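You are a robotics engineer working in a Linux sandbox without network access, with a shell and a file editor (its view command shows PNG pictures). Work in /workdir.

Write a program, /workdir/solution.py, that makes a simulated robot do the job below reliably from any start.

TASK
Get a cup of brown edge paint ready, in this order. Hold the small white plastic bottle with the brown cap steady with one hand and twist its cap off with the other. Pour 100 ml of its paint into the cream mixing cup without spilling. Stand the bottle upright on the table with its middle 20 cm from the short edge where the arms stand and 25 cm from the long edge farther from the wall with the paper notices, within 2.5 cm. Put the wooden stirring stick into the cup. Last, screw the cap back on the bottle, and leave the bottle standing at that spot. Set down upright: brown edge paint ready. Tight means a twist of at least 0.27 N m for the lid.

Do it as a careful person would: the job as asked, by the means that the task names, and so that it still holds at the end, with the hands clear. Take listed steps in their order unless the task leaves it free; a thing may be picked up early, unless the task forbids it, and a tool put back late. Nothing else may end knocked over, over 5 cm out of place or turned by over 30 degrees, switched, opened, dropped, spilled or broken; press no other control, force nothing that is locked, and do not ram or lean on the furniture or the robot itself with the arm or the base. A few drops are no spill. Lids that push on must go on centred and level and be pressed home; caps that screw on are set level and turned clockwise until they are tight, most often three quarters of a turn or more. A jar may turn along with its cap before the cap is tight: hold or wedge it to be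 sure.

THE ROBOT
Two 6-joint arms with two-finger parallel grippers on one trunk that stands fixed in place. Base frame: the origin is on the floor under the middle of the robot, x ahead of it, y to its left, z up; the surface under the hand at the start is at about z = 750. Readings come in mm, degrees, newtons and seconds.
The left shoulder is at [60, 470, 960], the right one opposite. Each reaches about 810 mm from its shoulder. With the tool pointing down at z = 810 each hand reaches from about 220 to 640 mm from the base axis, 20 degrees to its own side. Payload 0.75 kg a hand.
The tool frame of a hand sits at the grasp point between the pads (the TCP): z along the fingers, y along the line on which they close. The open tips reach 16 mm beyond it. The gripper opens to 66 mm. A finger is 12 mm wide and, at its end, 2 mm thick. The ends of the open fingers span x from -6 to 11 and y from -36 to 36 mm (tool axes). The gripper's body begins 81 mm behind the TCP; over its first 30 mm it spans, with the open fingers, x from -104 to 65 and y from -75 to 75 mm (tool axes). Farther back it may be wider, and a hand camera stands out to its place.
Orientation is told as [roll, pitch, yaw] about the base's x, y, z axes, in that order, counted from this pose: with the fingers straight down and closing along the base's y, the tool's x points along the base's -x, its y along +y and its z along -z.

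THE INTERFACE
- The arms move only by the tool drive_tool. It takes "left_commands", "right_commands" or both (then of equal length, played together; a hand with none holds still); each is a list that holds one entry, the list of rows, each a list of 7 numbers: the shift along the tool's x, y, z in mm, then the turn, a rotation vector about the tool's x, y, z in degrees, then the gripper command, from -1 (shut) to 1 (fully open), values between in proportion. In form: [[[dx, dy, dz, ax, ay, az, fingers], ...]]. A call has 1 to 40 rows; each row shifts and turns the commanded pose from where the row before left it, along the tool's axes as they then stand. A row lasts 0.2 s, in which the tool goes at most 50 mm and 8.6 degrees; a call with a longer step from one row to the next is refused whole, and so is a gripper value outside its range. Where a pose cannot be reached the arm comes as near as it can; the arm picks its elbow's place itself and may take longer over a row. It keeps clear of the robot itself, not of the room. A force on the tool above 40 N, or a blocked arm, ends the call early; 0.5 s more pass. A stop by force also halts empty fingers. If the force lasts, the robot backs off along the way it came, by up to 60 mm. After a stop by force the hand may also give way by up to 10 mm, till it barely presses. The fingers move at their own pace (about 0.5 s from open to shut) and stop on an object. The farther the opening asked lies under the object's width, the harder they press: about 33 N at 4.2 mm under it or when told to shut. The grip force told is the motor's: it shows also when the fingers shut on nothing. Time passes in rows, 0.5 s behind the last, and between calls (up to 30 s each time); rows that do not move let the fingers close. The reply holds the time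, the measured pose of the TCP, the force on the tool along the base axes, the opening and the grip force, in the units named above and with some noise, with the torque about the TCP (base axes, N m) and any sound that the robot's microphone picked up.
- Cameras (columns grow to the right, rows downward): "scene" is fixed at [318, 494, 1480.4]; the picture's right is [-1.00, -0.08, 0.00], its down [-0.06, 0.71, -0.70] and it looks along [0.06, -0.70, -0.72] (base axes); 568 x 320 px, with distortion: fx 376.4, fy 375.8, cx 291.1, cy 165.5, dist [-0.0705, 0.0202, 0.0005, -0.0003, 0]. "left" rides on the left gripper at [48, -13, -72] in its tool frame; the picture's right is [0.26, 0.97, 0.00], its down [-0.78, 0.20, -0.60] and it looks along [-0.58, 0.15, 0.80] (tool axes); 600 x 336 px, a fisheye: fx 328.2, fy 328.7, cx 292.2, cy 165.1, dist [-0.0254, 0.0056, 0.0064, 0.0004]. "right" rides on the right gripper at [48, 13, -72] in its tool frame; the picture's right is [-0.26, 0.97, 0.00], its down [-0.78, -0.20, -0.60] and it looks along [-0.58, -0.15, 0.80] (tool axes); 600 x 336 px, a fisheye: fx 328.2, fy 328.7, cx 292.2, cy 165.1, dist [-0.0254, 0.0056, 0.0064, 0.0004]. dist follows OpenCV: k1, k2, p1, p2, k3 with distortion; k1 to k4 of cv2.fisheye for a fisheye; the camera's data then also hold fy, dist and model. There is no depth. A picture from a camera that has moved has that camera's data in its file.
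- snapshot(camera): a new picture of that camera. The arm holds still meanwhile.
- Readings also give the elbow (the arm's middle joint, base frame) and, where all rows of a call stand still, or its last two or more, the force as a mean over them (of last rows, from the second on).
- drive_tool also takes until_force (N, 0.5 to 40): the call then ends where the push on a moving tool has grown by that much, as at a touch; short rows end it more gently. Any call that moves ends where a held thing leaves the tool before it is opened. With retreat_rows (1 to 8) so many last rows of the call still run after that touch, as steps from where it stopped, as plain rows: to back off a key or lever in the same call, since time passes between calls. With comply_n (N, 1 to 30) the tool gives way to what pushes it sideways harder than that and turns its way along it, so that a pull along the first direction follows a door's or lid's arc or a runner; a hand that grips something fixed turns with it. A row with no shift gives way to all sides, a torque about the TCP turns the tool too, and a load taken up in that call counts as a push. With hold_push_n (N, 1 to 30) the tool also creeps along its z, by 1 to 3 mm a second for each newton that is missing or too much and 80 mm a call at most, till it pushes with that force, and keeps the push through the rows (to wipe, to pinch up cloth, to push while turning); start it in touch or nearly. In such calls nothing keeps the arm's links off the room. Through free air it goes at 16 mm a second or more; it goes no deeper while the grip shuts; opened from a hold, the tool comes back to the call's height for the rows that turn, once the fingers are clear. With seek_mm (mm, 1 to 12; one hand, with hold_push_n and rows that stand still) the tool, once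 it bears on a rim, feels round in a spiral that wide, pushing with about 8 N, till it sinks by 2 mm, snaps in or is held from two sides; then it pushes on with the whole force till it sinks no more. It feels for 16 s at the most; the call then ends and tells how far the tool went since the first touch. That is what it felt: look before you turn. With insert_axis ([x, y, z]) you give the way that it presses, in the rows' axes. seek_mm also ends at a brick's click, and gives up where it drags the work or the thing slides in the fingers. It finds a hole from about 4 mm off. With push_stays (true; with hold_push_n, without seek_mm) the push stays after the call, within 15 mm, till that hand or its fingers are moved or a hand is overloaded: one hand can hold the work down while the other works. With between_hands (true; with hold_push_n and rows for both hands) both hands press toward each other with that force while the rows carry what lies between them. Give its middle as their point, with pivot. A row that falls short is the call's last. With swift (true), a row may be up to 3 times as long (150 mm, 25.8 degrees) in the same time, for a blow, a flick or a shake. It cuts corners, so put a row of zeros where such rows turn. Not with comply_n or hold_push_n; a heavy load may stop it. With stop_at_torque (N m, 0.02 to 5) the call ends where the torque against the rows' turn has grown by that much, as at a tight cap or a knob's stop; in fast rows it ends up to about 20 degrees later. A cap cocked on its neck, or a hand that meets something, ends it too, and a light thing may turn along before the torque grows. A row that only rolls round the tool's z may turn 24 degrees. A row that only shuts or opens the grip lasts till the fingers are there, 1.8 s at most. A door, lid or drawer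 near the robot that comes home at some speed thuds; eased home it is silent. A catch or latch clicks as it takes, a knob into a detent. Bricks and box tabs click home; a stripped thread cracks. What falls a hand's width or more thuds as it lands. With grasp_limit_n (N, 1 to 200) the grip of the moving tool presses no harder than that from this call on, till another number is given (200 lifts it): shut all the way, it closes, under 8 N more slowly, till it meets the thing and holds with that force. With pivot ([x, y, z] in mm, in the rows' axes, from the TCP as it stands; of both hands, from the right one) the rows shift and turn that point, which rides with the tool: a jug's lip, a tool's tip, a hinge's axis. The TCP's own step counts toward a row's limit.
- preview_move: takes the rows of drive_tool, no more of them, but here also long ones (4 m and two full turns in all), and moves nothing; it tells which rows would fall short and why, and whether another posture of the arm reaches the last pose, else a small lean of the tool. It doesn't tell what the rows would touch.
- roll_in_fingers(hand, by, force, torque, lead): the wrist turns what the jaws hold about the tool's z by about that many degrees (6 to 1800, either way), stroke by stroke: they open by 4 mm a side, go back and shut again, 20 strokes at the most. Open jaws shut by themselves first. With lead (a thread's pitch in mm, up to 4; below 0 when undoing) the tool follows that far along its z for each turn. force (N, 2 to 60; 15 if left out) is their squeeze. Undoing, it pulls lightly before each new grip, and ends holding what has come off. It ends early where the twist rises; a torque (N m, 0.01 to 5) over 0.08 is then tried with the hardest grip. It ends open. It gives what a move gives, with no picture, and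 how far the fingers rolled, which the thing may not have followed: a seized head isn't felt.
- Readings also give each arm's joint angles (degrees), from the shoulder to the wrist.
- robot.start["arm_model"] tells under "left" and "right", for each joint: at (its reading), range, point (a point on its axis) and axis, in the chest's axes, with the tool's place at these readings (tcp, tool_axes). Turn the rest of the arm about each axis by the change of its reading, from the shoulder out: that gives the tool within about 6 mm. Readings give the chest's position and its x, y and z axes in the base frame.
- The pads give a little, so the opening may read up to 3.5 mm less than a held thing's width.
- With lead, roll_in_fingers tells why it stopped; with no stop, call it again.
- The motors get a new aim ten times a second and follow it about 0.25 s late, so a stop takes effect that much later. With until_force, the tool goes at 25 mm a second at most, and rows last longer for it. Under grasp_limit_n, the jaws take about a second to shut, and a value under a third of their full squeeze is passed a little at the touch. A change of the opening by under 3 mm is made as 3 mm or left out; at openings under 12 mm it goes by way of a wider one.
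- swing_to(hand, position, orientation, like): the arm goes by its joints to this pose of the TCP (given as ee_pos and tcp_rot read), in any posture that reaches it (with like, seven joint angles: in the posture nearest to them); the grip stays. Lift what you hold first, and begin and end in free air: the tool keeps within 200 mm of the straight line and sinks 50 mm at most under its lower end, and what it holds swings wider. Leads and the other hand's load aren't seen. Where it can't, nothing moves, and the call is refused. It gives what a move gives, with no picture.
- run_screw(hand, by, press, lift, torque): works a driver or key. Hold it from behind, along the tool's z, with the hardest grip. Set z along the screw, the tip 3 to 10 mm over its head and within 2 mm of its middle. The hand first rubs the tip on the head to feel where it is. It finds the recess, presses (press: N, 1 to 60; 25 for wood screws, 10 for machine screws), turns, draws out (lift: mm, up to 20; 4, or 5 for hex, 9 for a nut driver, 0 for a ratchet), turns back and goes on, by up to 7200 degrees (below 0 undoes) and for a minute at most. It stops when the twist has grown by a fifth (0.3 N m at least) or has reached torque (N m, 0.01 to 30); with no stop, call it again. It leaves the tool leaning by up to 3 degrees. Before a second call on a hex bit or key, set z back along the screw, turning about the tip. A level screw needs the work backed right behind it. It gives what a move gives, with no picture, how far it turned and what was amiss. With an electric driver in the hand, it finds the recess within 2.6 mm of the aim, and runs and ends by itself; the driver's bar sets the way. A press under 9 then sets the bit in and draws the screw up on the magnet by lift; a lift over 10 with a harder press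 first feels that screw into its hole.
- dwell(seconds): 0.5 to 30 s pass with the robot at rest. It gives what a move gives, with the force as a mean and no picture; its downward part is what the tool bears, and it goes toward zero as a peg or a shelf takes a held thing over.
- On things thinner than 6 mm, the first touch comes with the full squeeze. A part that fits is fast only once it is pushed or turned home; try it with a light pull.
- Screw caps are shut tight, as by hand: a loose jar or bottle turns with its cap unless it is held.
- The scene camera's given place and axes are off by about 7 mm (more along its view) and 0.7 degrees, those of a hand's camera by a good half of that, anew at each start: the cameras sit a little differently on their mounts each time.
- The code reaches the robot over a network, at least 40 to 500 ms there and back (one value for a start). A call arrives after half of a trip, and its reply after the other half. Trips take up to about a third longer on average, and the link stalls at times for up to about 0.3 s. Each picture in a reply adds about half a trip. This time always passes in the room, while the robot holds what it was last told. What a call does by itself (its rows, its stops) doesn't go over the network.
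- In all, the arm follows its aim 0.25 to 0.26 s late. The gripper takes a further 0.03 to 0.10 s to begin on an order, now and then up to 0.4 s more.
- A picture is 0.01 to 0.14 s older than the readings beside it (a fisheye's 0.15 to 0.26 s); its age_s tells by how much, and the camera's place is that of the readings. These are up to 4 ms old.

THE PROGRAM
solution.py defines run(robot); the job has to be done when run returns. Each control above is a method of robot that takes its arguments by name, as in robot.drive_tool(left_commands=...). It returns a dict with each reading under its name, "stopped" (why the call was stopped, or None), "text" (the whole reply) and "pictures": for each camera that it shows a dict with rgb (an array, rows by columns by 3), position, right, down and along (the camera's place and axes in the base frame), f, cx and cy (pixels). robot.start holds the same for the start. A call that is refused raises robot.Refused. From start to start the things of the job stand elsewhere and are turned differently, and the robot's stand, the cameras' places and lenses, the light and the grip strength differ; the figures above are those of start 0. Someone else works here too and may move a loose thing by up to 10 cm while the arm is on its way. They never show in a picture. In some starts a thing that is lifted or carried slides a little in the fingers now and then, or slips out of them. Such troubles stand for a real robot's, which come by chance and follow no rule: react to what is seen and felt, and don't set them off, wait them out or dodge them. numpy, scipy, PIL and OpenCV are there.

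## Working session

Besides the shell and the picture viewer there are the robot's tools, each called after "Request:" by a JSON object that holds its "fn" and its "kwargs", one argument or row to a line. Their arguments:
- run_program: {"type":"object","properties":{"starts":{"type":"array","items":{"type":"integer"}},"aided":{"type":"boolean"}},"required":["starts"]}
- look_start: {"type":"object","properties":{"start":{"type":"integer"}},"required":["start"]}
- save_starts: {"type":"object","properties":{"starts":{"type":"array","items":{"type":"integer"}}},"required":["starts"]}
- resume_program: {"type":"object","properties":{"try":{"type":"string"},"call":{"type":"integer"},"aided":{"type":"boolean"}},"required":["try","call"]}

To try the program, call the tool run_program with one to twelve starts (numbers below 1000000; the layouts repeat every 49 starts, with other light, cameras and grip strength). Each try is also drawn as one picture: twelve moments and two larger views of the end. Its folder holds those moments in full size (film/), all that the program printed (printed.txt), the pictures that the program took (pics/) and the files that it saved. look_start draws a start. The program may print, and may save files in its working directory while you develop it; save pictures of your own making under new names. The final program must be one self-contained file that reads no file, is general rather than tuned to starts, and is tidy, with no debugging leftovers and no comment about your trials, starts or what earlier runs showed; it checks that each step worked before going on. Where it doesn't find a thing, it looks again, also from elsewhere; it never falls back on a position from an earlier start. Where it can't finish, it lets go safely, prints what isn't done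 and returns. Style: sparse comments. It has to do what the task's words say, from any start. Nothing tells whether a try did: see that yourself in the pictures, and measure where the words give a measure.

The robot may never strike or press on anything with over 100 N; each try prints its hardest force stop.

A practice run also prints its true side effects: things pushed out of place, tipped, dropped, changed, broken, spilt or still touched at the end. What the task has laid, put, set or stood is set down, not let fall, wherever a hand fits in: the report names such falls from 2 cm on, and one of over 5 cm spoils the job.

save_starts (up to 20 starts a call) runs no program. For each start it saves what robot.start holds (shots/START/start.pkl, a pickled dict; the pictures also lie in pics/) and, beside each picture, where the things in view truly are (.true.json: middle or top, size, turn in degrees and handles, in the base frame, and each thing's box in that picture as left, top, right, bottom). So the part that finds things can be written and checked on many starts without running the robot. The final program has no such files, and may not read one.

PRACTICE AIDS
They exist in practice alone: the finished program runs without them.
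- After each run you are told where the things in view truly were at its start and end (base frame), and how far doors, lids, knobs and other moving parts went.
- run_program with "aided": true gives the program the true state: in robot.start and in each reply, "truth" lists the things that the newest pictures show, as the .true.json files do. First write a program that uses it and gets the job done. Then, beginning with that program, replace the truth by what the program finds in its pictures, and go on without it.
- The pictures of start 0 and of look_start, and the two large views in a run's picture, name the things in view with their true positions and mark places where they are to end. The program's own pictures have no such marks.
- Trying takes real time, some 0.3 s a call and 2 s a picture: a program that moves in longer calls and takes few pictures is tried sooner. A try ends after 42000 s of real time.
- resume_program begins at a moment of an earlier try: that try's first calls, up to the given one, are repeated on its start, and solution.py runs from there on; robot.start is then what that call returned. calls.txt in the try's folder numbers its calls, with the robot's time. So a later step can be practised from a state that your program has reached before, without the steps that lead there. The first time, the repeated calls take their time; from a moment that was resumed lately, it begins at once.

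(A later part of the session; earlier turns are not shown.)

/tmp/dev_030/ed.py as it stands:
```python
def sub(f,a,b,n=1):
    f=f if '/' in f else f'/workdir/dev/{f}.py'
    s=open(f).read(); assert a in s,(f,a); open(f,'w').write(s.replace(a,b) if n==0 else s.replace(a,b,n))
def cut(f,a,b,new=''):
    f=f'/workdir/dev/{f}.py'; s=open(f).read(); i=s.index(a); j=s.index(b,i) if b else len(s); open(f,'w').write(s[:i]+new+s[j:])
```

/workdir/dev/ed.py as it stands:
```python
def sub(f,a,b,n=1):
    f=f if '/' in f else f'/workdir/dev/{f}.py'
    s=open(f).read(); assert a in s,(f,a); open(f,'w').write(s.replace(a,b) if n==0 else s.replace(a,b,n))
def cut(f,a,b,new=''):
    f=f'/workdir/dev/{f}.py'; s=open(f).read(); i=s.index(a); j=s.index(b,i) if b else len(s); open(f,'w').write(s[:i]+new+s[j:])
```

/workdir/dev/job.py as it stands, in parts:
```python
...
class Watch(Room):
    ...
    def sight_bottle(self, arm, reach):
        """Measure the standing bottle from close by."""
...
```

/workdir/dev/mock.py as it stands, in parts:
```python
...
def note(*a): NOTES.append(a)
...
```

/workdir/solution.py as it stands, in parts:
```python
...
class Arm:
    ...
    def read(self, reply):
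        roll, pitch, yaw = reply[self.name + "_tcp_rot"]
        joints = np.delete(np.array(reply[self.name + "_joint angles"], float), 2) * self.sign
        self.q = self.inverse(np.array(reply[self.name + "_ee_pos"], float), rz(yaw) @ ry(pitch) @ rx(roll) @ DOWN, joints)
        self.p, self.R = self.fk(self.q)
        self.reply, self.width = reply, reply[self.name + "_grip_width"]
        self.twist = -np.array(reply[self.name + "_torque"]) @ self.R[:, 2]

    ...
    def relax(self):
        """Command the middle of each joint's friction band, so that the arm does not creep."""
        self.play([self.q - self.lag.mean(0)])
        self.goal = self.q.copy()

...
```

```bash
cd /workdir; cmp solution.py dev/final_050.py.txt && echo same; wc -l solution.py; ls runs | tail -30; ls runs/051_start34324 runs/051_start34324/pics; cat runs/051_start34324/printed.txt
```

```text
same
2202 solution.py
047_start24536
048_start24536
049_start24513
049_start24515
049_start24536
049_start24548
050_start29405
050_start29406
050_start29409
050_start29410
050_start29411
050_start29414
050_start29415
050_start29416
050_start29421
050_start29422
050_start29436
050_start29448
051_start34304
051_start34312
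051_start34313
051_start34319
051_start34324
051_start34325
051_start34328
051_start34333
051_start34338
051_start34340
051_start34342
051_start34344
runs/051_start34324:
calls.txt
film
film.png
pics
printed.txt
solution.py

runs/051_start34324/pics:
000_left.json
000_left.png
000_right.json
000_right.png
000_scene.json
000_scene.png
001_scene.json
001_scene.png
002_scene.json
002_scene.png
006_left.json
006_left.png
009_left.json
009_left.png
012_left.json
012_left.png
017_left.json
017_left.png
023_left.json
023_left.png
026_left.json
026_left.png
030_right.json
030_right.png
033_right.json
033_right.png
035_right.json
035_right.png
041_right.json
041_right.png
046_scene.json
046_scene.png
047_scene.json
047_scene.png
050_right.json
050_right.png
053_right.json
053_right.png
065_right.json
065_right.png
078_right.json
078_right.png
086_left.json
086_left.png
087_scene.json
087_scene.png
092_left.json
092_left.png
094_left.json
094_left.png
1000_right.json
1000_right.png
1010_right.json
1010_right.png
1020_right.json
1020_right.png
1030_right.json
1030_right.png
1040_right.json
1040_right.png
1050_right.json
1050_right.png
1053_right.json
1053_right.png
1062_right.json
1062_right.png
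1072_right.json
1072_right.png
1082_right.json
1082_right.png
108_right.json
108_right.png
1092_right.json
1092_right.png
1102_right.json
1102_right.png
1112_right.json
1112_right.png
1123_right.json
1123_right.png
1126_right.json
1126_right.png
1133_right.json
1133_right.png
1143_right.json
1143_right.png
1153_right.json
1153_right.png
1163_right.json
1163_right.png
116_right.json
116_right.png
1173_right.json
1173_right.png
1184_right.json
1184_right.png
1194_right.json
1194_right.png
1197_right.json
1197_right.png
1203_right.json
1203_right.png
1213_right.json
1213_right.png
1223_right.json
1223_right.png
1233_right.json
1233_right.png
1243_right.json
1243_right.png
1254_right.json
1254_right.png
1264_right.json
1264_right.png
1267_right.json
1267_right.png
1271_right.json
1271_right.png
127_right.json
127_right.png
1281_right.json
1281_right.png
1291_right.json
1291_right.png
1301_right.json
1301_right.png
1311_right.json
1311_right.png
1322_right.json
1322_right.png
1332_right.json
1332_right.png
1335_right.json
1335_right.png
1341_right.json
1341_right.png
1351_right.json
1351_right.png
1361_right.json
1361_right.png
1371_right.json
1371_right.png
1381_right.json
1381_right.png
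138_right.json
138_right.png
1392_right.json
1392_right.png
1402_right.json
1402_right.png
1410_right.json
1410_right.png
1418_right.json
1418_right.png
1428_right.json
1428_right.png
1438_right.json
1438_right.png
1448_right.json
1448_right.png
1459_right.json
1459_right.png
1469_right.json
1469_right.png
1479_right.json
1479_right.png
1482_right.json
1482_right.png
1486_right.json
1486_right.png
148_right.json
148_right.png
1496_right.json
1496_right.png
1506_right.json
1506_right.png
1516_right.json
1516_right.png
1526_right.json
1526_right.png
1536_right.json
1536_right.png
1547_right.json
1547_right.png
1550_right.json
1550_right.png
1558_right.json
1558_right.png
1568_right.json
1568_right.png
1578_right.json
1578_right.png
1588_right.json
1588_right.png
1598_right.json
1598_right.png
159_right.json
159_right.png
1608_right.json
1608_right.png
1618_right.json
1618_right.png
1621_right.json
1621_right.png
1629_right.json
1629_right.png
1639_right.json
1639_right.png
1649_right.json
1649_right.png
1659_right.json
1659_right.png
1669_right.json
1669_right.png
1679_right.json
1679_right.png
1689_right.json
1689_right.png
1692_right.json
1692_right.png
1698_right.json
1698_right.png
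1708_right.json
1708_right.png
170_right.json
170_right.png
1719_right.json
1719_right.png
1729_right.json
1729_right.png
1739_right.json
1739_right.png
1749_right.json
1749_right.png
1759_right.json
1759_right.png
1762_right.json
1762_right.png
1768_right.json
1768_right.png
1778_right.json
1778_right.png
1788_right.json
1788_right.png
1798_right.json
1798_right.png
1809_right.json
1809_right.png
1819_right.json
1819_right.png
181_right.json
181_right.png
1829_right.json
1829_right.png
1837_left.json
1837_left.png
1847_left.json
1847_left.png
184_right.json
184_right.png
188_right.json
188_right.png
199_right.json
199_right.png
210_right.json
210_right.png
220_right.json
220_right.png
231_right.json
231_right.png
241_right.json
241_right.png
252_right.json
252_right.png
255_right.json
255_right.png
262_right.json
262_right.png
272_right.json
272_right.png
283_right.json
283_right.png
293_right.json
293_right.png
304_right.json
304_right.png
314_right.json
314_right.png
325_right.json
325_right.png
328_right.json
328_right.png
335_right.json
335_right.png
346_right.json
346_right.png
356_right.json
356_right.png
366_right.json
366_right.png
377_right.json
377_right.png
387_right.json
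387_right.png
398_right.json
398_right.png
401_right.json
401_right.png
407_right.json
407_right.png
418_right.json
418_right.png
428_right.json
428_right.png
438_right.json
438_right.png
449_right.json
449_right.png
459_right.json
459_right.png
469_right.json
469_right.png
472_right.json
472_right.png
482_right.json
482_right.png
492_right.json
492_right.png
502_right.json
502_right.png
513_right.json
513_right.png
523_right.json
523_right.png
533_right.json
533_right.png
544_right.json
544_right.png
552_right.json
552_right.png
559_right.json
559_right.png
570_right.json
570_right.png
580_right.json
580_right.png
590_right.json
590_right.png
601_right.json
601_right.png
611_right.json
611_right.png
621_right.json
621_right.png
624_right.json
624_right.png
628_right.json
628_right.png
639_right.json
639_right.png
649_right.json
649_right.png
659_right.json
659_right.png
669_right.json
669_right.png
680_right.json
680_right.png
690_right.json
690_right.png
693_right.json
693_right.png
700_right.json
700_right.png
710_right.json
710_right.png
721_right.json
721_right.png
731_right.json
731_right.png
741_right.json
741_right.png
751_right.json
751_right.png
762_right.json
762_right.png
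765_right.json
765_right.png
770_right.json
770_right.png
780_right.json
780_right.png
790_right.json
790_right.png
800_right.json
800_right.png
811_right.json
811_right.png
821_right.json
821_right.png
831_right.json
831_right.png
834_right.json
834_right.png
839_right.json
839_right.png
850_right.json
850_right.png
860_right.json
860_right.png
870_right.json
870_right.png
880_right.json
880_right.png
890_right.json
890_right.png
901_right.json
901_right.png
904_right.json
904_right.png
912_right.json
912_right.png
922_right.json
922_right.png
932_right.json
932_right.png
942_right.json
942_right.png
953_right.json
953_right.png
963_right.json
963_right.png
973_right.json
973_right.png
981_right.json
981_right.png
989_right.json
989_right.png
uncap: the cap could not be reached
uncap: the cap could not be reached
uncap: the cap could not be reached
uncap: the cap could not be reached
Not done: twist the cap off
Not done: pour 100 ml into the cup
Not done: stand the bottle at its spot
Not done: put the stick into the cup
Not done: screw the cap back on
Not done: leave the bottle at its spot
```

```bash
cd /workdir; grep -n "def reach_cap" -A70 dev/steps.py; cat dev/pm.py
```

```text
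106:    def reach_cap(self, leans, wrist=None):
107-        """Bring the open right hand round the cap."""
108-        arm = self.right
109-        for _ in range(6):
110-            aimed = self.mouth.copy()
111-            path, R = self.plan(arm, self.cap_grasps(self.mouth + CAP_SEAT * UP, leans, wrist), "the cap", touching=("bottle", "arm"))
112-            self.travel(arm, path[0])
113-            if not self.sight_bottle(arm, 130):
114-                self.find_again("bottle", arm)
115-                continue
116-            if norm((self.mouth - aimed)[:2]) > 15:
117-                continue
118-            for back, enough in ((35, 0.7), (0, 0.7), (0, 0.7), (0, 0.9), (0, 1.3), (0, 1.7), (0, 2.0)):
119-                target = self.mouth + CAP_SEAT * UP - CAP_DEPTH * R[:, 2] + withdrawn(R, back)
120-                if norm((target - arm.p) * [1, 1, 0.5]) < enough:
121-                    break
122-                self.check(arm, arm.go(target, R, speed=8, settle=1.0 if back else 0.6))
123-                arm.relax()
124-                if not self.sight_bottle(arm, 10):
125-                    break
126-            if norm(self.mouth + CAP_SEAT * UP - CAP_DEPTH * R[:, 2] - arm.p) < 2.5:
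127-                return
128-            self.back_off(arm, 50)
129-        raise Stuck("the cap could not be reached")
130-
131-    def upright(self, arm):
132-        R = arm.fk(arm.goal)[1]
133-        return between(R @ arm.up, UP) @ R
134-
135-    def carries(self, arm, end, turn):
136-        """Poses that take the bottle upright to end, past the cup or over it."""
137-        p, R = arm.fk(arm.goal)
138-        start, R = p + R @ arm.mouth, self.upright(arm)
139-        for lift in (34, 126):
140-            z = max(TABLE + BOTTLE + lift, min(start[2], end[2]))
141-            n = int(max(norm(end - start) / 25, abs(turn) / 8)) + 2
142-            places = [(*start[:2], z)], np.linspace((*start[:2], z), (*end[:2], z), n)[1:], np.linspace((*end[:2], z), end, 4)[1:]
143-            turns = [0, *np.linspace(0, turn, n)[1:], turn, turn, turn]
144-            yield lift / 5, [(place - rz(a) @ R @ arm.mouth, rz(a) @ R) for place, a in zip(np.vstack(places), turns)]
145-
146-    def carry(self, arm, place):
147-        """Stand the held bottle with its mouth at place, and keep hold of it."""
148-        def choices():
149-            for turn in range(-100, 101, 4):
150-                R = rz(turn) @ self.upright(arm)
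151-                poses = [(place - R @ arm.mouth + withdrawn(R, back), R) for back in (-4, 45, 85)]
152-                away = self.rank(arm, [(0, poses, None)], need=4, width=66, load=NOTHING, touching=("arm", "bottle"))
153-                for cost, poses in self.carries(arm, place + 15 * UP, turn) if away else ():
154-                    yield cost + 0.05 * abs(turn) + away[0], poses, None
155-
156-        path, _ = self.plan(arm, choices(), "carry the bottle", need=5, start=arm.goal, touching=("table",))
157-        self.check(arm, arm.follow(path[:-1], speed=18, turn=4))
158-        if arm is self.left:
159-            self.bottle_slid()
160-        R = self.upright(arm)
161-        self.check(arm, arm.go(place + 15 * UP - R @ arm.mouth, R, speed=10, turn=4, settle=1.5))
162-        if not self.press_down(arm, 20, 40):
163-            raise Stuck("the bottle does not come to rest on the table")
164-        self.bottle_put(arm.p + arm.R @ arm.mouth)
165-
166-    def press_down(self, arm, first, most):
167-        """Lower the hand till it falls short of its command, and tell whether it did."""
168-        p = arm.fk(arm.goal)[0]
169-        for depth in range(first, most + 1, 3):
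170-            self.check(arm, arm.go(p - depth * UP, least=0, speed=4, free=False))
171-            note("down", depth, (arm.p - p).round(1), arm.force.round())  #D
172-            if arm.p[2] > p[2] - depth + 3.5:
173-                arm.relax()
174-                return True
175-        return False
176-
import sys,glob,cv2,numpy as np
d=glob.glob('/workdir/runs/*'+sys.argv[1])[-1]; ims=[]
for i in sys.argv[2:]:
    f=glob.glob(f'{d}/pics/{int(i):03d}_*.png')[-1]; im=cv2.resize(cv2.imread(f),(600,336)); cv2.putText(im,str(i),(4,16),0,.5,(255,0,0),2); ims.append(im)
while len(ims)%3: ims.append(ims[0]*0)
cv2.imwrite('/workdir/view/a.png',np.vstack([np.hstack(ims[i:i+3]) for i in range(0,len(ims),3)]))
```

```bash
cd /workdir; python dev/pm.py 051_start34324 108 116 127 138 148 159 170 181 184; sed -n 1,135p runs/051_start34324/calls.txt | cut -c1-200 | tail -50; sed -n 1,105p dev/steps.py
```

```text
86 155.8 s drive_tool
87 155.9 s snapshot
88 158.1 s drive_tool
89 158.9 s drive_tool
90 159.7 s drive_tool
91 160.5 s drive_tool
92 161.3 s drive_tool
93 162.1 s drive_tool
94 162.2 s snapshot
95 164.4 s drive_tool
96 165.2 s drive_tool
97 166.0 s drive_tool
98 166.8 s drive_tool
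99 167.6 s drive_tool
100 168.4 s drive_tool
101 169.2 s drive_tool
102 170.0 s drive_tool
103 170.8 s drive_tool
104 170.9 s snapshot
105 171.9 s drive_tool
106 172.7 s drive_tool
107 173.6 s drive_tool
108 174.4 s drive_tool
109 175.2 s drive_tool
110 175.9 s drive_tool
111 176.7 s drive_tool
112 177.5 s drive_tool
113 178.3 s drive_tool
114 178.4 s snapshot
115 179.4 s drive_tool
116 180.2 s drive_tool
117 181.0 s drive_tool
118 181.8 s drive_tool
119 182.6 s drive_tool
120 183.4 s drive_tool
121 184.2 s drive_tool
122 185.0 s drive_tool
123 185.8 s drive_tool
124 185.9 s snapshot
125 186.9 s drive_tool
126 187.8 s drive_tool
127 188.5 s drive_tool
128 189.3 s drive_tool
129 190.1 s drive_tool
130 191.0 s drive_tool
131 191.8 s drive_tool
132 192.6 s drive_tool
133 193.4 s drive_tool
134 193.5 s snapshot
135 194.5 s drive_tool


GRASP, PITCHES, CAP_DEPTH, STICK_GRIP = 72.0, (9, 14), 7.0, 57.0
DOSE, POUR_SPAN, TWIST, WRIST_SPRING, HOOK, OFF_CENTRE, REGRIPS = 100.0, 760.0, 0.43, 0.19, 11.0, 3.0, 3
TILTS = np.array([0, 15, 30, 45, 55, 62, 70, 78, 86, 94, 102, 114.0])
HELD_ML = np.array([[40, 52, 60, 68, 72, 76, 80, 84, 88, 92, 96, 100, 104, 114], [320, 285, 260, 238, 223, 200, 166, 127, 89, 55, 28, 14, 6, -14.0]])


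def withdrawn(R, length):
    """The way back from a grip on the bottle, along which the hand's camera keeps it in sight."""
    if R[2, 2] < -0.5:
        return length * unit(UP - 3 * R[:, 2] * [1, 1, 0])
    return max(0, 0.5 * length - 15) * UP - length * unit(R[:, 2] * [1, 1, 0])


class Job(Watch):
    def side_grasps(self, mouth, pitches):
        """Level grips of the left hand on the bottle; pitches holds a cost for each pitch of the hand."""
        for off, pitch in itertools.product(range(-80, 81, 3), pitches):
            R = aim(bearing(mouth - self.left.shoulder) + off, pitch)
            yield 0.1 * abs(off) + pitches[pitch], [(mouth - GRASP * UP + withdrawn(R, back), R) for back in (85, 48, 20, -5)], R

    def grasp_cost(self, mouth, pitches=PITCHES):
        grasps = self.side_grasps(mouth, dict(zip(pitches, pitches)))
        best = self.rank(self.left, grasps, need=6, bent=-1, width=66, load=NOTHING, touching=("bottle", "arm"))
        return best[0] if best else 200

    def cap_grasps(self, cap, leans, wrist=None):
        arm = self.right
        for lean in leans:
            for heading in bearing(cap - arm.shoulder) + (np.arange(-30, 31, 15) if lean else np.arange(0, 360, 4)):
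                R = aim(heading, 90 - lean)
                poses = [(cap - CAP_DEPTH * R[:, 2] + withdrawn(R, back), R) for back in (70, 30, 0)]
                q = arm.ik(*poses[-1], np.array([0, 0, 0, 0, 90, 0]))
                if q is not None:
                    yield lean + (0 if wrist is None else 3 * abs(q[5] - wrist)), poses, R

    def under_right(self, mouth, margin=0):
        return self.right.span(mouth) < 556 - margin

    def free_places(self, near):
        """Places on the table that are clear of the other things and of the bottle's spot, the nearest first."""
        places = grid([*near[:2], TABLE], [240, 240, 0], 12)
        away = lambda point: np.linalg.norm((places - point)[:, :2], axis=1)
        good = self.on_table(places, 60, 330) & (away(self.cup) > 105) & (away(self.spot()) > 40)
        if self.handle is None and "stick" not in (self.left.holds, self.right.holds) and self.scan(self.spot_stick, self.right):
            good &= np.all([away(point) > 45 for point in stick_outline(self.stick)[0]], 0)
        if self.cap is not None:
            good &= away(self.cap) > 70
        order = np.argsort(away(near) + np.maximum(0, 160 - away(self.cup)))
        return places[order[good[order]]]

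    def work_spot(self):
        """The nearest free place for the bottle's mouth that suits both hands."""
        for place in self.free_places(self.mouth) + BOTTLE * UP:
            if self.under_right(place, 16) and self.left.span(place) < 735 and self.grasp_cost(place) < 42:
                return place
        raise Stuck("there is no free place for the bottle")

    def close_on_bottle(self, arm, widths):
        arm.relax()
        arm.grip(0)
        note("closed", arm.name, arm.width)  #D
        if not widths[0] < arm.width < widths[1]:
            arm.grip(66)
            return False
        arm.mouth, arm.up = (self.mouth - arm.p) @ arm.R, UP @ arm.R
        arm.holds, arm.load = "bottle", bottle_balls(arm.mouth, arm.up)
        self.bottle_put(self.mouth)
        return True

    def find_again(self, name, arm):
        self.park(arm)
        self.seek(name, arm)

    def take_bottle(self):
        arm = self.left
        arm.grip(66)
        for _ in range(6):
            aimed = self.mouth.copy()
            # The hand's pitch on the bottle stays till that stands at its spot, so it has to suit the spot, too.
            pitches = {pitch: self.grasp_cost(self.spot(), [pitch]) for pitch in PITCHES}
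            path, R = self.plan(arm, self.side_grasps(aimed, pitches), "the bottle", need=4, bent=-1, touching=("bottle",))
            self.travel(arm, path[0])
            if not self.sight_bottle(arm, 130):
                self.find_again("bottle", arm)
                continue
            if self.cup_moved() or norm((self.mouth - aimed)[:2]) > 15:
                continue
            for back, reach in ((48, 10), (24, 10), (-2, 0)):
                self.check(arm, arm.go(self.mouth - GRASP * UP + withdrawn(R, back), R, speed=10, settle=1.0))
                if reach and not self.sight_bottle(arm, reach):
                    break
            else:
                if self.close_on_bottle(arm, (46, 58)):
                    return
            self.back_off(arm)
        raise Stuck("the bottle could not be gripped")

    def back_off(self, arm, length=85):
        p, R = arm.fk(arm.goal)
        poses = [(p + withdrawn(R, back), R) for back in np.linspace(0, length, 7)]
        path = next((path for n in (7, 6, 5, 4) for path in arm.traces(poses[:n], arm.goal)), None)
        self.check(arm, arm.follow(path, speed=12) if path else "out of reach")
```

View /workdir/view/a.png

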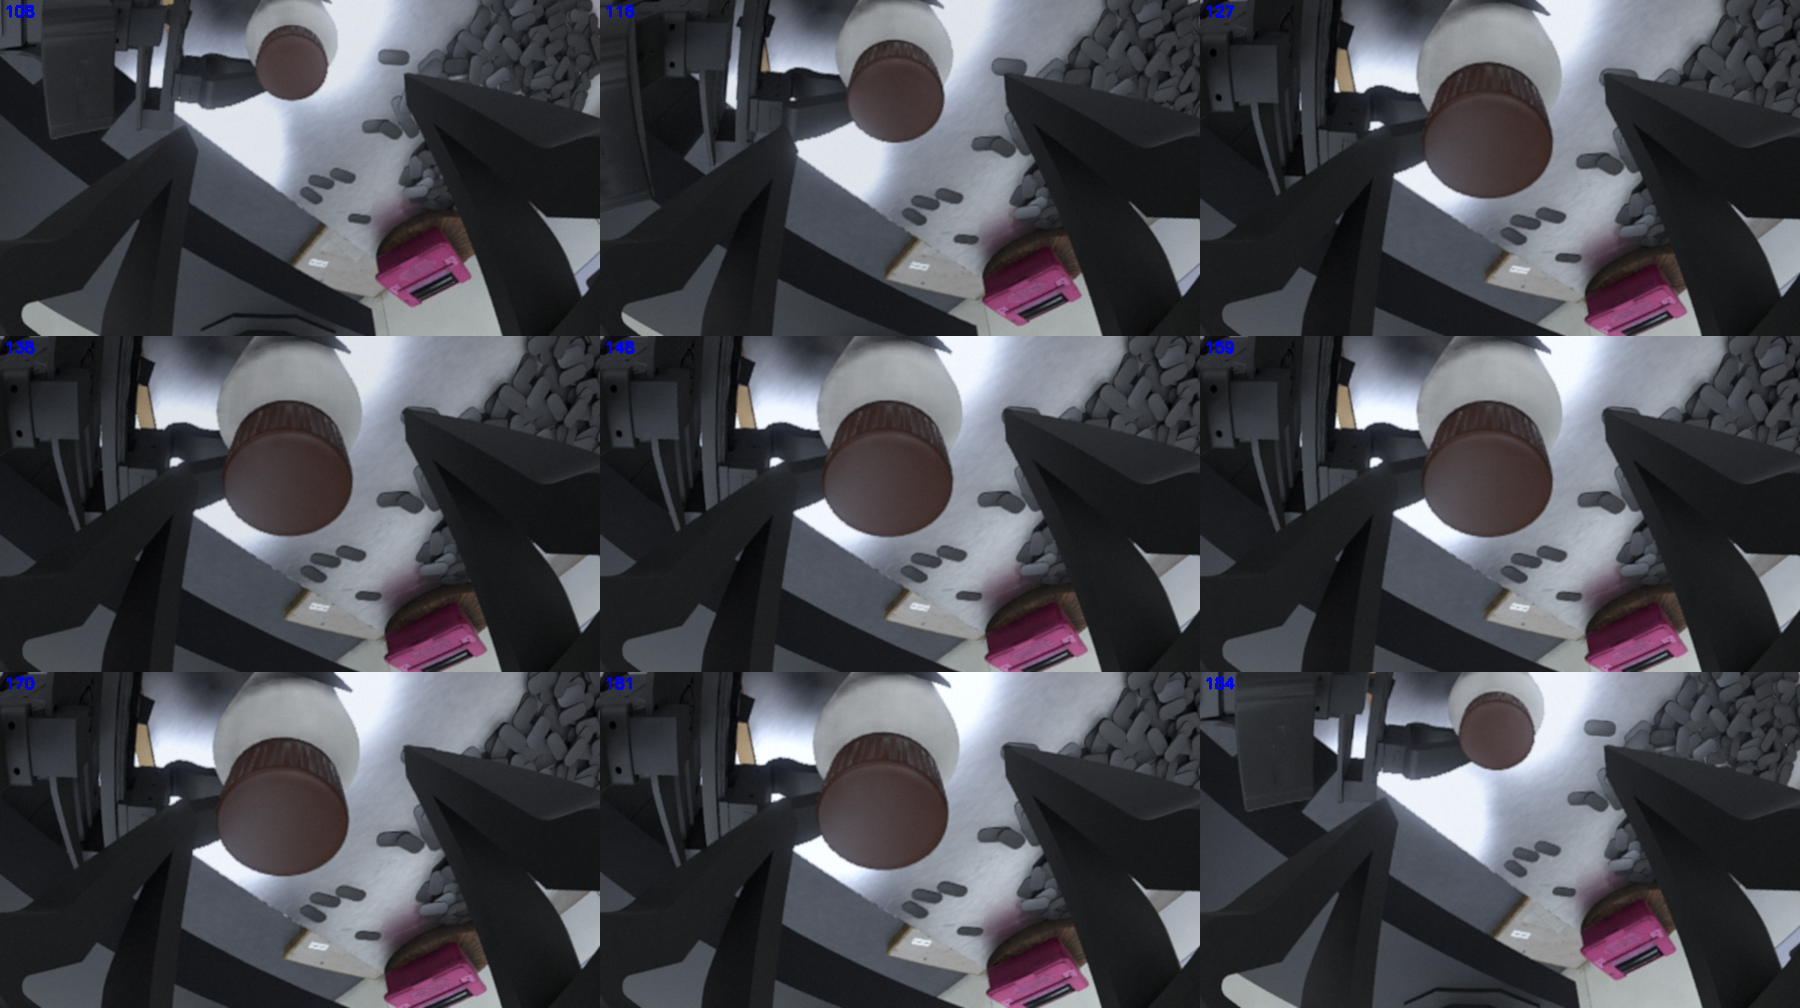

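```bash
cd /workdir; cat dev/build.sh dev/wrap.py; cat dev/body.py
```

```text
cd /workdir; cat dev/{motion,body,vision,shapes,plan,job,steps,finish,wrap}.py > solution.py
[ -n "$1" ] && sed -i "s/^RESUME=None/RESUME=('$1','$2','${3:-$2}')/" solution.py
python -c "import ast;ast.parse(open('solution.py').read())"


import pickle,glob,traceback,time
np.set_printoptions(precision=2,suppress=True,linewidth=200)
RESUME=None
class Log:
    def __init__(s,robot,n=0):
        s.r=robot; s.Refused=robot.Refused; s.start=robot.start; s.n=n; s.log={}; s.clock=0; s.truth={}; s.keep('start',{},robot.start)
    def keep(s,name,k,o):
        s.log[s.n]=(name,k,{**o,'pictures':{c:{a:b for a,b in p.items() if a!='rgb'} for c,p in o.get('pictures',{}).items()}})
        s.clock=o.get('clock',s.clock)
        for t in o.get('truth',[]): s.truth[t['name']]=t
    def __getattr__(s,name):
        def g(**k):
            s.n+=1; o=getattr(s.r,name)(**k); s.keep(name,k,o)
            if o.get('stopped'): note('STOPPED',name,o['stopped'])
            if o.get('sound'): note('SOUND',o['sound'])
            if name=='snapshot' and o.get('truth'):
                NOTES.append('      '+k['camera']+' truth '+' '.join(f"{t['name'].split()[-1]}{[round(v) for v in t['centre']]}/{round(t.get('tilt',0))}" for t in o['truth'] if t['name'] in('brown paint bottle','lid','mixing cup','stirring stick')))
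            return o
        return g
NOTES=[]; LOG=None; MARKS={}
def note(*a): NOTES.append(f'#{LOG.n} {LOG.clock:.0f}s '+' '.join(str(round(float(x),2)) if isinstance(x,(float,np.floating)) else str(x) for x in a).replace('array',''))
def state(j): return pickle.dumps(({k:(v.__dict__ if k=='known' else v) for k,v in j.__dict__.items() if k not in('robot','left','right','arms')},[{k:v for k,v in a.__dict__.items() if k not in('robot','other','reply')} for a in(j.left,j.right)],LOG.n))
_init,_attempt,_run=Job.__init__,Job.attempt,run
def init(job,robot):
    if not RESUME: return _init(job,robot)
    d,arms,LOG.n=pickle.loads(pickle.load(open(f'/workdir/runs/{RESUME[0]}/marks.pkl','rb'))[RESUME[1]])
    job.cap=None; job.cup_shifted=np.zeros(3); job.__dict__.update(d); job.known=Estimate(); job.known.__dict__.update(d['known']); job.robot=LOG; job.left,job.right=Arm.__new__(Arm),Arm.__new__(Arm); job.arms=dict(left=job.left,right=job.right)
    for a,o,s in zip((job.left,job.right),(job.right,job.left),arms): a.__dict__.update(s); a.robot=LOG; a.other=o; a.reply={'clock':0,'stopped':None}
    pics=pickle.load(open(f'/workdir/runs/{RESUME[0]}/log.pkl','rb'))[0][2]['pictures']
    LOG.start={**robot.start,'pictures':{c:{**p,'rgb':np.zeros((320,568,3) if c=='scene' else (336,600,3),np.uint8)} for c,p in pics.items()}}
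def attempt(job,step):
    name=step.__name__
    if RESUME and not MARKS and name!=RESUME[-1]: return True
    MARKS[name]=state(job); note('=====',name); print(name,LOG.n,end='; ')
    return _attempt(job,step)
Job.__init__,Job.attempt=init,attempt
def run(robot):
    global LOG
    LOG=Log(robot); t0=time.process_time()
    try: _run(LOG)
    finally:
        note('cpu',time.process_time()-t0)
        pickle.dump(LOG.log,open('log.pkl','wb')); pickle.dump(MARKS,open('marks.pkl','wb')); open('notes.txt','w').write('\n'.join(NOTES)+'\n')


BODY_BALLS = 25


def hand_balls(width, side):
    """Balls (x, y, z, radius) that cover a gripper, in its tool frame."""
    finger = [(3, 2, 11, 5.5), (3, 4.5, 1, 8.5), *[(3 + s * x, y, z, r) for s in (1, -1) for x, y, z, r in
                                                    ((5, 8, -12, 9), (10, 12, -26, 11), (16, 17, -44, 14), (14, 19, -62, 14))]]
    body = [*[(0, y, -87, 23) for y in (-58, -32, 0, 32, 58)], (0, 0, -105, 35), (-85, 0, -108, 33), (-50, 0, -112, 20),
            (54, -13 * side, -80, 16), (0, 0, -145, 32), (0, 0, -190, 32)]
    return np.array(body + [(x, s * (width / 2 + y), z, r) for s in (1, -1) for x, y, z, r in finger], float)


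def placed(balls, p, R):
    return np.c_[balls[:, :3] @ R.T + p, balls[:, 3]]


def chain(a, b, radii):
    return np.c_[np.linspace(a, b, len(radii)), radii]


def bottle_balls(mouth, axis):
    depths, radii = np.array([[7, 22, 50, 68, 88, 108, 128], [17, 19, 29, 30, 30, 30, 31]])
    return np.c_[mouth - np.outer(depths, axis), radii]


def post_gap(balls, top, radius):
    out, above = np.linalg.norm(balls[:, :2] - top[:2], axis=1) - radius, balls[:, 2] - top[2]
    return (np.hypot(np.maximum(out, 0), np.maximum(above, 0)) + np.minimum(np.maximum(out, above), 0) - balls[:, 3]).min()


def platform_gap(balls):
    outside = np.maximum(np.maximum(PLATFORM[0] - balls[:, :3], balls[:, :3] - PLATFORM[1]), 0)
    return (np.linalg.norm(outside, axis=1) - balls[:, 3]).min()


def ball_gap(a, b):
    return (np.linalg.norm(a[:, None, :3] - b[:, :3], axis=-1) - a[:, 3:] - b[:, 3]).min()


def in_sight(eye, P, balls):
    rays, centres = P - eye, balls[:, :3] - eye
    share = np.clip(rays @ centres.T / (rays * rays).sum(1)[:, None], 0, 1)
    return (np.linalg.norm(share[..., None] * rays[:, None] - centres, axis=-1) > balls[:, 3]).all(1)
```

```bash
cd /workdir; cat dev/motion.py
```

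```text
import collections
import contextlib
import itertools
import math

import cv2
import numpy as np

UP = np.array([0.0, 0.0, 1.0])
DOWN = np.diag([-1.0, 1.0, -1.0])
NOTHING = np.zeros((0, 4))


def rot(v):
    return cv2.Rodrigues(np.radians(np.asarray(v, float)))[0]


def rotvec(R):
    w = np.array([R[2, 1] - R[1, 2], R[0, 2] - R[2, 0], R[1, 0] - R[0, 1]]) / 2
    s, c = np.linalg.norm(w), (np.trace(R) - 1) / 2
    if s < 1e-4 and c < 0:
        return np.degrees(cv2.Rodrigues(R)[0].ravel())
    return w * math.degrees(math.atan2(s, c)) / max(s, 1e-12)


def rx(a):
    c, s = math.cos(math.radians(a)), math.sin(math.radians(a))
    return np.array([[1, 0, 0], [0, c, -s], [0, s, c]])


def ry(a):
    c, s = math.cos(math.radians(a)), math.sin(math.radians(a))
    return np.array([[c, 0, s], [0, 1, 0], [-s, 0, c]])


def rz(a):
    c, s = math.cos(math.radians(a)), math.sin(math.radians(a))
    return np.array([[c, -s, 0], [s, c, 0], [0, 0, 1]])


def unit(v):
    v = np.asarray(v, float)
    return v / np.maximum(np.linalg.norm(v, axis=-1, keepdims=True), 1e-12)


def norm(v):
    return float(np.linalg.norm(v))


def between(a, b):
    """The least turn that takes direction a to direction b."""
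    w = np.cross(a, b)
    return rot(unit(w) * math.degrees(math.atan2(norm(w), a @ b)))


def bearing(v):
    return math.degrees(math.atan2(v[1], v[0]))


def aim(heading, pitch, roll=0.0):
    """Tool axes with z toward heading, pitched down, and the camera underneath."""
    return rz(heading) @ ry(pitch - 90) @ DOWN @ rz(roll)


def wrap(a):
    return (a + 180.0) % 360.0 - 180.0


class Stuck(Exception):
    pass


class Arm:
    FLANGE = np.array([[0.0, 0, 1], [0, 1, 0], [-1, 0, 0]])
    UPPER, FORE, HAND, CRANK = 305.9, 300.0, 200.0, 11.31
    LOW = np.array([-172.0, -100, 16, -172, -102, -172])
    HIGH = np.array([172.0, 68.5, 170, 172, 123, 172])
    LAG = np.array([[-0.15, -0.55, -0.65, -0.25, 0.05, -0.25], [0.15, 1.6, 0.35, 0.25, 0.5, 0.25]])
    SPREAD = np.array([0.25, 1.1, 0.5, 0.3, 0.5, 0.3])
    FINE = np.array([0.05, 0.07, 0.1, 0.2, 0.2, 0.2])

    def __init__(self, robot, name):
        self.robot, self.name = robot, name
        self.sign = np.array([-1, 1, 1, -1, 1, -1]) if name == "left" else np.ones(6)
        self.shoulder = np.array([60.0, 470.0 if name == "left" else -470.0, 960.0])
        self.fingers, self.lag, self.offset = 1.0, self.LAG.copy(), np.zeros(6)
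        self.other, self.holds, self.load = None, None, NOTHING
        self.read(robot.start)
        self.resync()

    def forward(self, q):
        turn = rz(q[0])
        elbow = self.shoulder + self.UPPER * (turn @ ry(q[1] + self.CRANK - 90))[:, 0]
        fore = turn @ ry(q[1] + q[2] - 90)
        R = fore @ rx(q[3]) @ ry(q[4]) @ rx(q[5]) @ self.FLANGE
        return elbow + self.FORE * fore[:, 0] + self.HAND * R[:, 2], R

    def inverse(self, p, R, near):
        d = p - self.HAND * R[:, 2] - self.shoulder
        bend = math.acos(max(-1, min(1, (d @ d - self.UPPER**2 - self.FORE**2) / (2 * self.UPPER * self.FORE))))
        rise = math.atan2(d[2], math.hypot(d[0], d[1])) + math.atan2(self.FORE * math.sin(bend), self.UPPER + self.FORE * math.cos(bend))
        arm = [bearing(d), 90 - self.CRANK - math.degrees(rise), math.degrees(bend) + self.CRANK]
        W = (rz(arm[0]) @ ry(arm[1] + arm[2] - 90)).T @ R @ self.FLANGE.T
        b = math.degrees(math.acos(max(-1, min(1, W[0, 0]))))
        a, c = math.degrees(math.atan2(W[1, 0], -W[2, 0])), math.degrees(math.atan2(W[0, 1], W[0, 2]))
        wrists = np.array([(a, b, c), (a + 180, -b, c + 180)])
        wrists[:, ::2] = near[3::2] + wrap(wrists[:, ::2] - near[3::2])
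        return np.r_[arm, wrists[np.abs(wrists - near[3:]).sum(1).argmin()]]

    def span(self, point):
        return norm((point - self.shoulder)[:2])

    def fk(self, q):
        """The tool's true pose at these joint readings, which are off by self.offset."""
        return self.forward(q + self.offset)

    def ik(self, p, R, near, slack=0.0):
        q = self.inverse(p, R, near + self.offset) - self.offset
        return q if (q > self.LOW - slack).all() and (q < self.HIGH + slack).all() else None

    def balls(self, q=None, width=None, load=None):
        q = self.q if q is None else q
        p, R = self.fk(q)
        elbow = self.shoulder + self.UPPER * (rz(q[0]) @ ry(q[1] + self.CRANK - 90))[:, 0]
        hand = hand_balls(self.width if width is None else width, np.sign(self.shoulder[1]))
        return np.vstack([chain(p - self.HAND * R[:, 2], elbow, [32, 38, 42, 32, 28, 28, 32, 42]),
                          chain(elbow, self.shoulder, [42, 40, 36, 36, 36, 45]), placed(np.vstack([hand, self.load if load is None else load]), p, R)])

    def strain(self, path):
        """A cost for nearing a straight wrist, a straight elbow or a joint's end."""
        q = np.array(path)
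        ends = np.maximum(0, 9 - np.minimum(q - self.LOW, self.HIGH - q)).sum(1)
        return float((np.maximum(0, 22 - np.abs(q[:, 4])) + 0.6 * np.maximum(0, 45 - q[:, 2]) + 2 * ends).max())

    def traces(self, poses, start):
        """Joint paths through the poses: onward from start, or else one for each posture of the wrist."""
        firsts = [start]
        if start is None:
            q = self.inverse(*poses[0], np.zeros(6))
            firsts = [wrap(q), wrap(q * [1, 1, 1, 1, -1, 1] + [0, 0, 0, 180, 0, 180])]
        for q in firsts:
            path = []
            for p, R in poses:
                q, last = self.ik(p, R, q), q
                if q is None or np.abs(q - last).max() > 70:
                    break
                path.append(q)
            else:
                yield path

    def folded(self, inward):
        return np.array([inward * self.sign[0], -40, 135, 0, 80, np.clip(self.goal[5], -90, 90)])

    def detours(self, start, q):
        """Joint paths to q, more or less raised, on which the wrist is only straightened while it does not turn."""
        if start[4] * q[4] > (200 if np.abs(q - start)[[3, 5]].max() > 25 else 0):
            yield [start, q]
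        for raised in itertools.product((0, 12, 25, 40), repeat=2):
            ends = np.array([start, q]) - np.outer(raised, [0, 1, 0, 0, 0, 0])
            side, spare = np.sign(ends[:, 4]), np.maximum(np.abs(ends[:, 4]) - 20, 0)
            ends[:, 1], ends[:, 4] = np.maximum(ends[:, 1], -70), side * (20 + spare)
            if side[0] == side[1]:
                yield [start, *ends, q]
            for share in (spare[0] / max(spare.sum(), 1), 0, 1) if side[0] != side[1] else ():
                middle = np.tile(ends[0] + share * (ends[1] - ends[0]), (2, 1))
                middle[:, 4] = 20 * side
                yield [start, ends[0], *middle, ends[1], q]

    def read(self, reply):
        roll, pitch, yaw = reply[self.name + "_tcp_rot"]
        joints = np.delete(np.array(reply[self.name + "_joint angles"], float), 2) * self.sign
        self.q = self.inverse(np.array(reply[self.name + "_ee_pos"], float), rz(yaw) @ ry(pitch) @ rx(roll) @ DOWN, joints)
        self.p, self.R = self.fk(self.q)
        self.reply, self.width = reply, reply[self.name + "_grip_width"]
        self.twist = -np.array(reply[self.name + "_torque"]) @ self.R[:, 2]
        self.force = np.array(reply.get(self.name + "_mean force", reply[self.name + "_ft_force"]), float)  #D

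    def call(self, control, **arguments):
        reply = getattr(self.robot, control)(**arguments)
        self.read(reply)
        self.other.read(reply)

    def resync(self):
        self.cmd, self.goal = self.q.copy(), self.q.copy()

    def rows(self, path):
        rows, last = [], self.cmd
        for q in path:
            (p, R), (p1, R1) = self.forward(last), self.forward(q)
            n = int(max(np.linalg.norm(p1 - p) / 46, np.linalg.norm(rotvec(R.T @ R1)) / 8.3)) + 1
            for step in np.linspace(last, q, n + 1)[1:]:
                p1, R1 = self.forward(step)
                rows.append([*map(float, R.T @ (p1 - p)), *map(float, rotvec(R.T @ R1)), float(self.fingers)])
                p, R = p1, R1
            last = q
        return rows

    def play(self, path, **options):
        """Run a path of joint commands; tells why it was stopped, if it was."""
        rows = self.rows(path)
        for i in range(0, len(rows), 40):
            self.call("drive_tool", **{self.name + "_commands": [rows[i:i + 40]]}, **options)
            if self.reply["stopped"]:
                self.resync()
                return self.reply["stopped"]
            if any("out of reach" in key for key in self.reply):
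                note("FELL SHORT", [v for k, v in self.reply.items() if "reach" in k])  #D
                return self.swing(self.q) or "a pose was out of reach"
        self.cmd = np.array(path[-1])
        if np.abs(self.cmd - self.q).max() > 25:
            self.cmd, self.goal = [self.inverse(*self.forward(q), self.q) for q in (self.cmd, self.goal)]
        return None

    def swing(self, q):
        """Go to q by the joints, which also sets the commanded pose anew."""
        command = q - self.lag.mean(0)
        p, R = self.forward(command)
        R = R @ DOWN
        angles = [bearing(R[2, :0:-1]), -math.degrees(math.asin(np.clip(R[2, 0], -1, 1))), bearing(R[:, 0])]
        try:
            self.call("swing_to", hand=self.name, position=p.tolist(), orientation=angles, like=np.insert(q * self.sign, 2, 0).tolist())
        except self.robot.Refused as refusal:
            self.resync()
            return str(refusal)
        self.cmd, self.goal = (self.q, self.q) if self.reply["stopped"] else (command, q)
        return self.reply["stopped"]

    def pace(self, points, speed, turn):
        """Resample a chain of joint positions into rows, easing in and out."""
        points = np.array(points)
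        fine = np.vstack([np.linspace(a, b, max(2, int(np.abs(b - a).max() / 2) + 2))[:-1]
                          for a, b in zip(points, points[1:])] + [points[-1:]])
        poses = [self.fk(q) for q in fine]
        cost = [max(np.linalg.norm(b[0] - a[0]) / speed, np.linalg.norm(rotvec(a[1].T @ b[1])) / turn,
                    np.abs(qb - qa).max() / 9, 1e-6) for a, b, qa, qb in zip(poses, poses[1:], fine, fine[1:])]
        along = np.r_[0, np.cumsum(cost)]
        n = int(math.ceil(along[-1])) + (2 if along[-1] > 0.6 else 0)
        steps = np.minimum(np.minimum(np.arange(1, n + 1), np.arange(n, 0, -1)) / 2.5, 1)
        at = np.cumsum(steps) / steps.sum() * along[-1]
        return np.array([np.interp(at, along, fine[:, j]) for j in range(6)]).T

    def line(self, p, R):
        """The joint path along a straight line to this pose, as far as the arm reaches, and what share of the line that is."""
        path, (p0, R0) = [self.goal], self.fk(self.goal)
        turn = rotvec(R0.T @ R)
        n = int(max(norm(p - p0) / 8, norm(turn) / 3)) + 1
        for t in np.arange(1, n + 1) / n:
            q = self.ik(p0 + t * (p - p0), R0 @ rot(t * turn), path[-1], 1.4)
            if q is None:
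                break
            path.append(q)
        return path, (len(path) - 1) / n

    def drive(self, path, free=True, **options):
        """Lead each joint by the lag that its friction causes, and in free air learn that lag."""
        at, command, way, commands = self.q, self.cmd, np.zeros(6), []
        turned = at
        for q in path:
            step = np.sign(q - at) * (np.abs(q - at) > self.FINE)
            turned = np.where(step * way < 0, at, turned)
            way, at = np.where(step != 0, step, way), np.where(step != 0, q, at)
            command = np.where(step > 0, q - self.lag[0], np.where(step < 0, q - self.lag[1], command))
            commands.append(command)
        self.goal = np.array(path[-1])
        stopped = self.play(commands, **options)
        if free and not stopped:
            short = at - self.q
            stuck = (self.q - turned) * way < 0.05
            change = np.where(stuck, way * np.maximum(np.abs(short), 0.08 * (self.LAG[1] - self.LAG[0])), 0.7 * short)
            self.lag = np.clip(self.lag - change * [way > 0, way < 0], self.LAG - self.SPREAD, self.LAG + self.SPREAD)
        return stopped

    def follow(self, points, speed=30.0, turn=6.0, **options):
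        points = np.array([self.goal, *points])
        # Rows cannot take the wrist through straight.
        for i in np.flatnonzero(points[:-1, 4] * points[1:, 4] < 0):
            a, b = points[i:i + 2]
            before, after = [a + (b - a) * np.clip((a[4] - bend * np.sign(a[4])) / (a[4] - b[4]), 0, 1) for bend in (20, -20)]
            return (self.follow([*points[1:i + 1], before], speed, turn, **options) or self.swing(after)
                    or self.follow(points[i + 1:], speed, turn, **options))
        return self.drive(self.pace(points, speed, turn), **options)

    def go(self, p, R=None, settle=0.0, least=1.0, **options):
        path, share = self.line(np.asarray(p, float), self.fk(self.goal)[1] if R is None else R)
        if share < least:
            raise Stuck(f"the {self.name} hand cannot reach {np.round(p)}")
        stopped = self.follow(path, **options)
        if settle and not stopped:
            self.settle(settle)
        return stopped

    def settle(self, tolerance):
        """Close in on the goal; sticky joints overshoot, so less is asked with each try."""
        p, R = self.fk(self.goal)
        for enough in tolerance * np.array([1, 1, 1, 1.3, 1.7, 2.1, 2.5]):
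            if norm(self.p - p) < enough and norm(rotvec(R.T @ self.R)) < 0.6 * enough:
                break
            self.drive([self.goal])

    def relax(self):
        """Command the middle of each joint's friction band, so that the arm does not creep."""
        self.play([self.q - self.lag.mean(0)])
        self.goal = self.q.copy()

    def grip(self, opening, rows=1, **options):
        self.fingers = float(np.clip(opening / 33.0 - 1, -1, 1))
        return self.play([self.cmd] * rows, **options)
```

```bash
cd /workdir; python - <<'E'
import sys; sys.path.insert(0,'dev')
from ed import *
sub('steps','''                arm.relax()
                if not self.sight_bottle(arm, 10):
                    break
''','''                note("cap", target, arm.p - target, arm.q, arm.q - arm.goal, arm.cmd - arm.q, arm.lag)  #D
                arm.relax()
                if not self.sight_bottle(arm, 10):
                    break
''')
E
bash dev/build.sh
python - <<'E'
s=open('/workdir/solution.py').read()
s=s.replace("            s.n+=1; o=getattr","            if s.n>270: raise SystemError('enough')\n            s.n+=1; o=getattr")
open('/workdir/solution.py','w').write(s)
E
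grep -n "def sight_bottle" -A32 dev/job.py
```

```text
222:    def sight_bottle(self, arm, reach):
223-        """Measure the standing bottle from close by."""
224-        view = self.look(arm.name)
225-        for half, high, step in ((min(reach, 10), 4, 2), (min(reach, 36), 9, 3), (reach, 5, 5))[:1 + (reach > 10) + (reach > 36)]:
226-            found = find_bottle(view, grid(self.mouth, [half, half, high], step), step, self.capped)
227-            if found and (found.share > 0.65 or half == reach):
228-                break
229-        found = found and self.learn_round(view, "bottle", found)
230-        if found:
231-            self.mouth = found.place
232-            note("sight", arm.name, self.mouth, np.degrees(found[1][:2]), round(found.share, 2), "tool", (found[0] - arm.p) @ arm.R, "dq", arm.offset.round(1))  #D
233-        return bool(found)
234-
235-    def calibrate(self, arm):
236-        """Look at bottle and cup from several sides, which tells how far the arm's readings are off."""
237-        used, sightings = [], {"bottle": 0, "cup": 0}
238-        while sum(sightings.values()) < 7 and len(used) < 6:
239-            points = np.vstack([grid(self.mouth - 60 * UP, [32, 32, 80], [32, 32, 80]), grid(self.cup - 40 * UP, [35, 35, 45], [35, 35, 45])])
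240-            poses = self.viewpoints(arm, points.mean(0), (250, 330), (30, 42, 54), range(0, 360, 30), ((0, -0.17),))
241-            view = self.peer(arm, poses, points, used)
242-            used.append(arm.R)
243-            sightings["bottle"] += bool(self.spot_bottle(view, self.mouth, 60))
244-            sightings["cup"] += bool(self.spot_cup(view, self.cup, 60, 0.65))
245-            for name, place in (("bottle", self.mouth), ("cup", self.cup)):
246-                if len(used) == 3 and not sightings[name]:
247-                    self.mistaken[name] = place
248-                    raise Stuck(f"the {name} is not where it seemed to be")
249-        note("dq", len(used), arm.offset.round(1), np.sqrt(np.diag(self.known.P))[self.known.part[arm.name]][:6].round(1))  #D
250-
251-    def find_table(self):
252-        for guess in ((230, 130), (240, -10), (330, 230)):
253-            corner, heading = np.array([*guess, TABLE]), 0
254-            for distance in (330, 210, 210):
```

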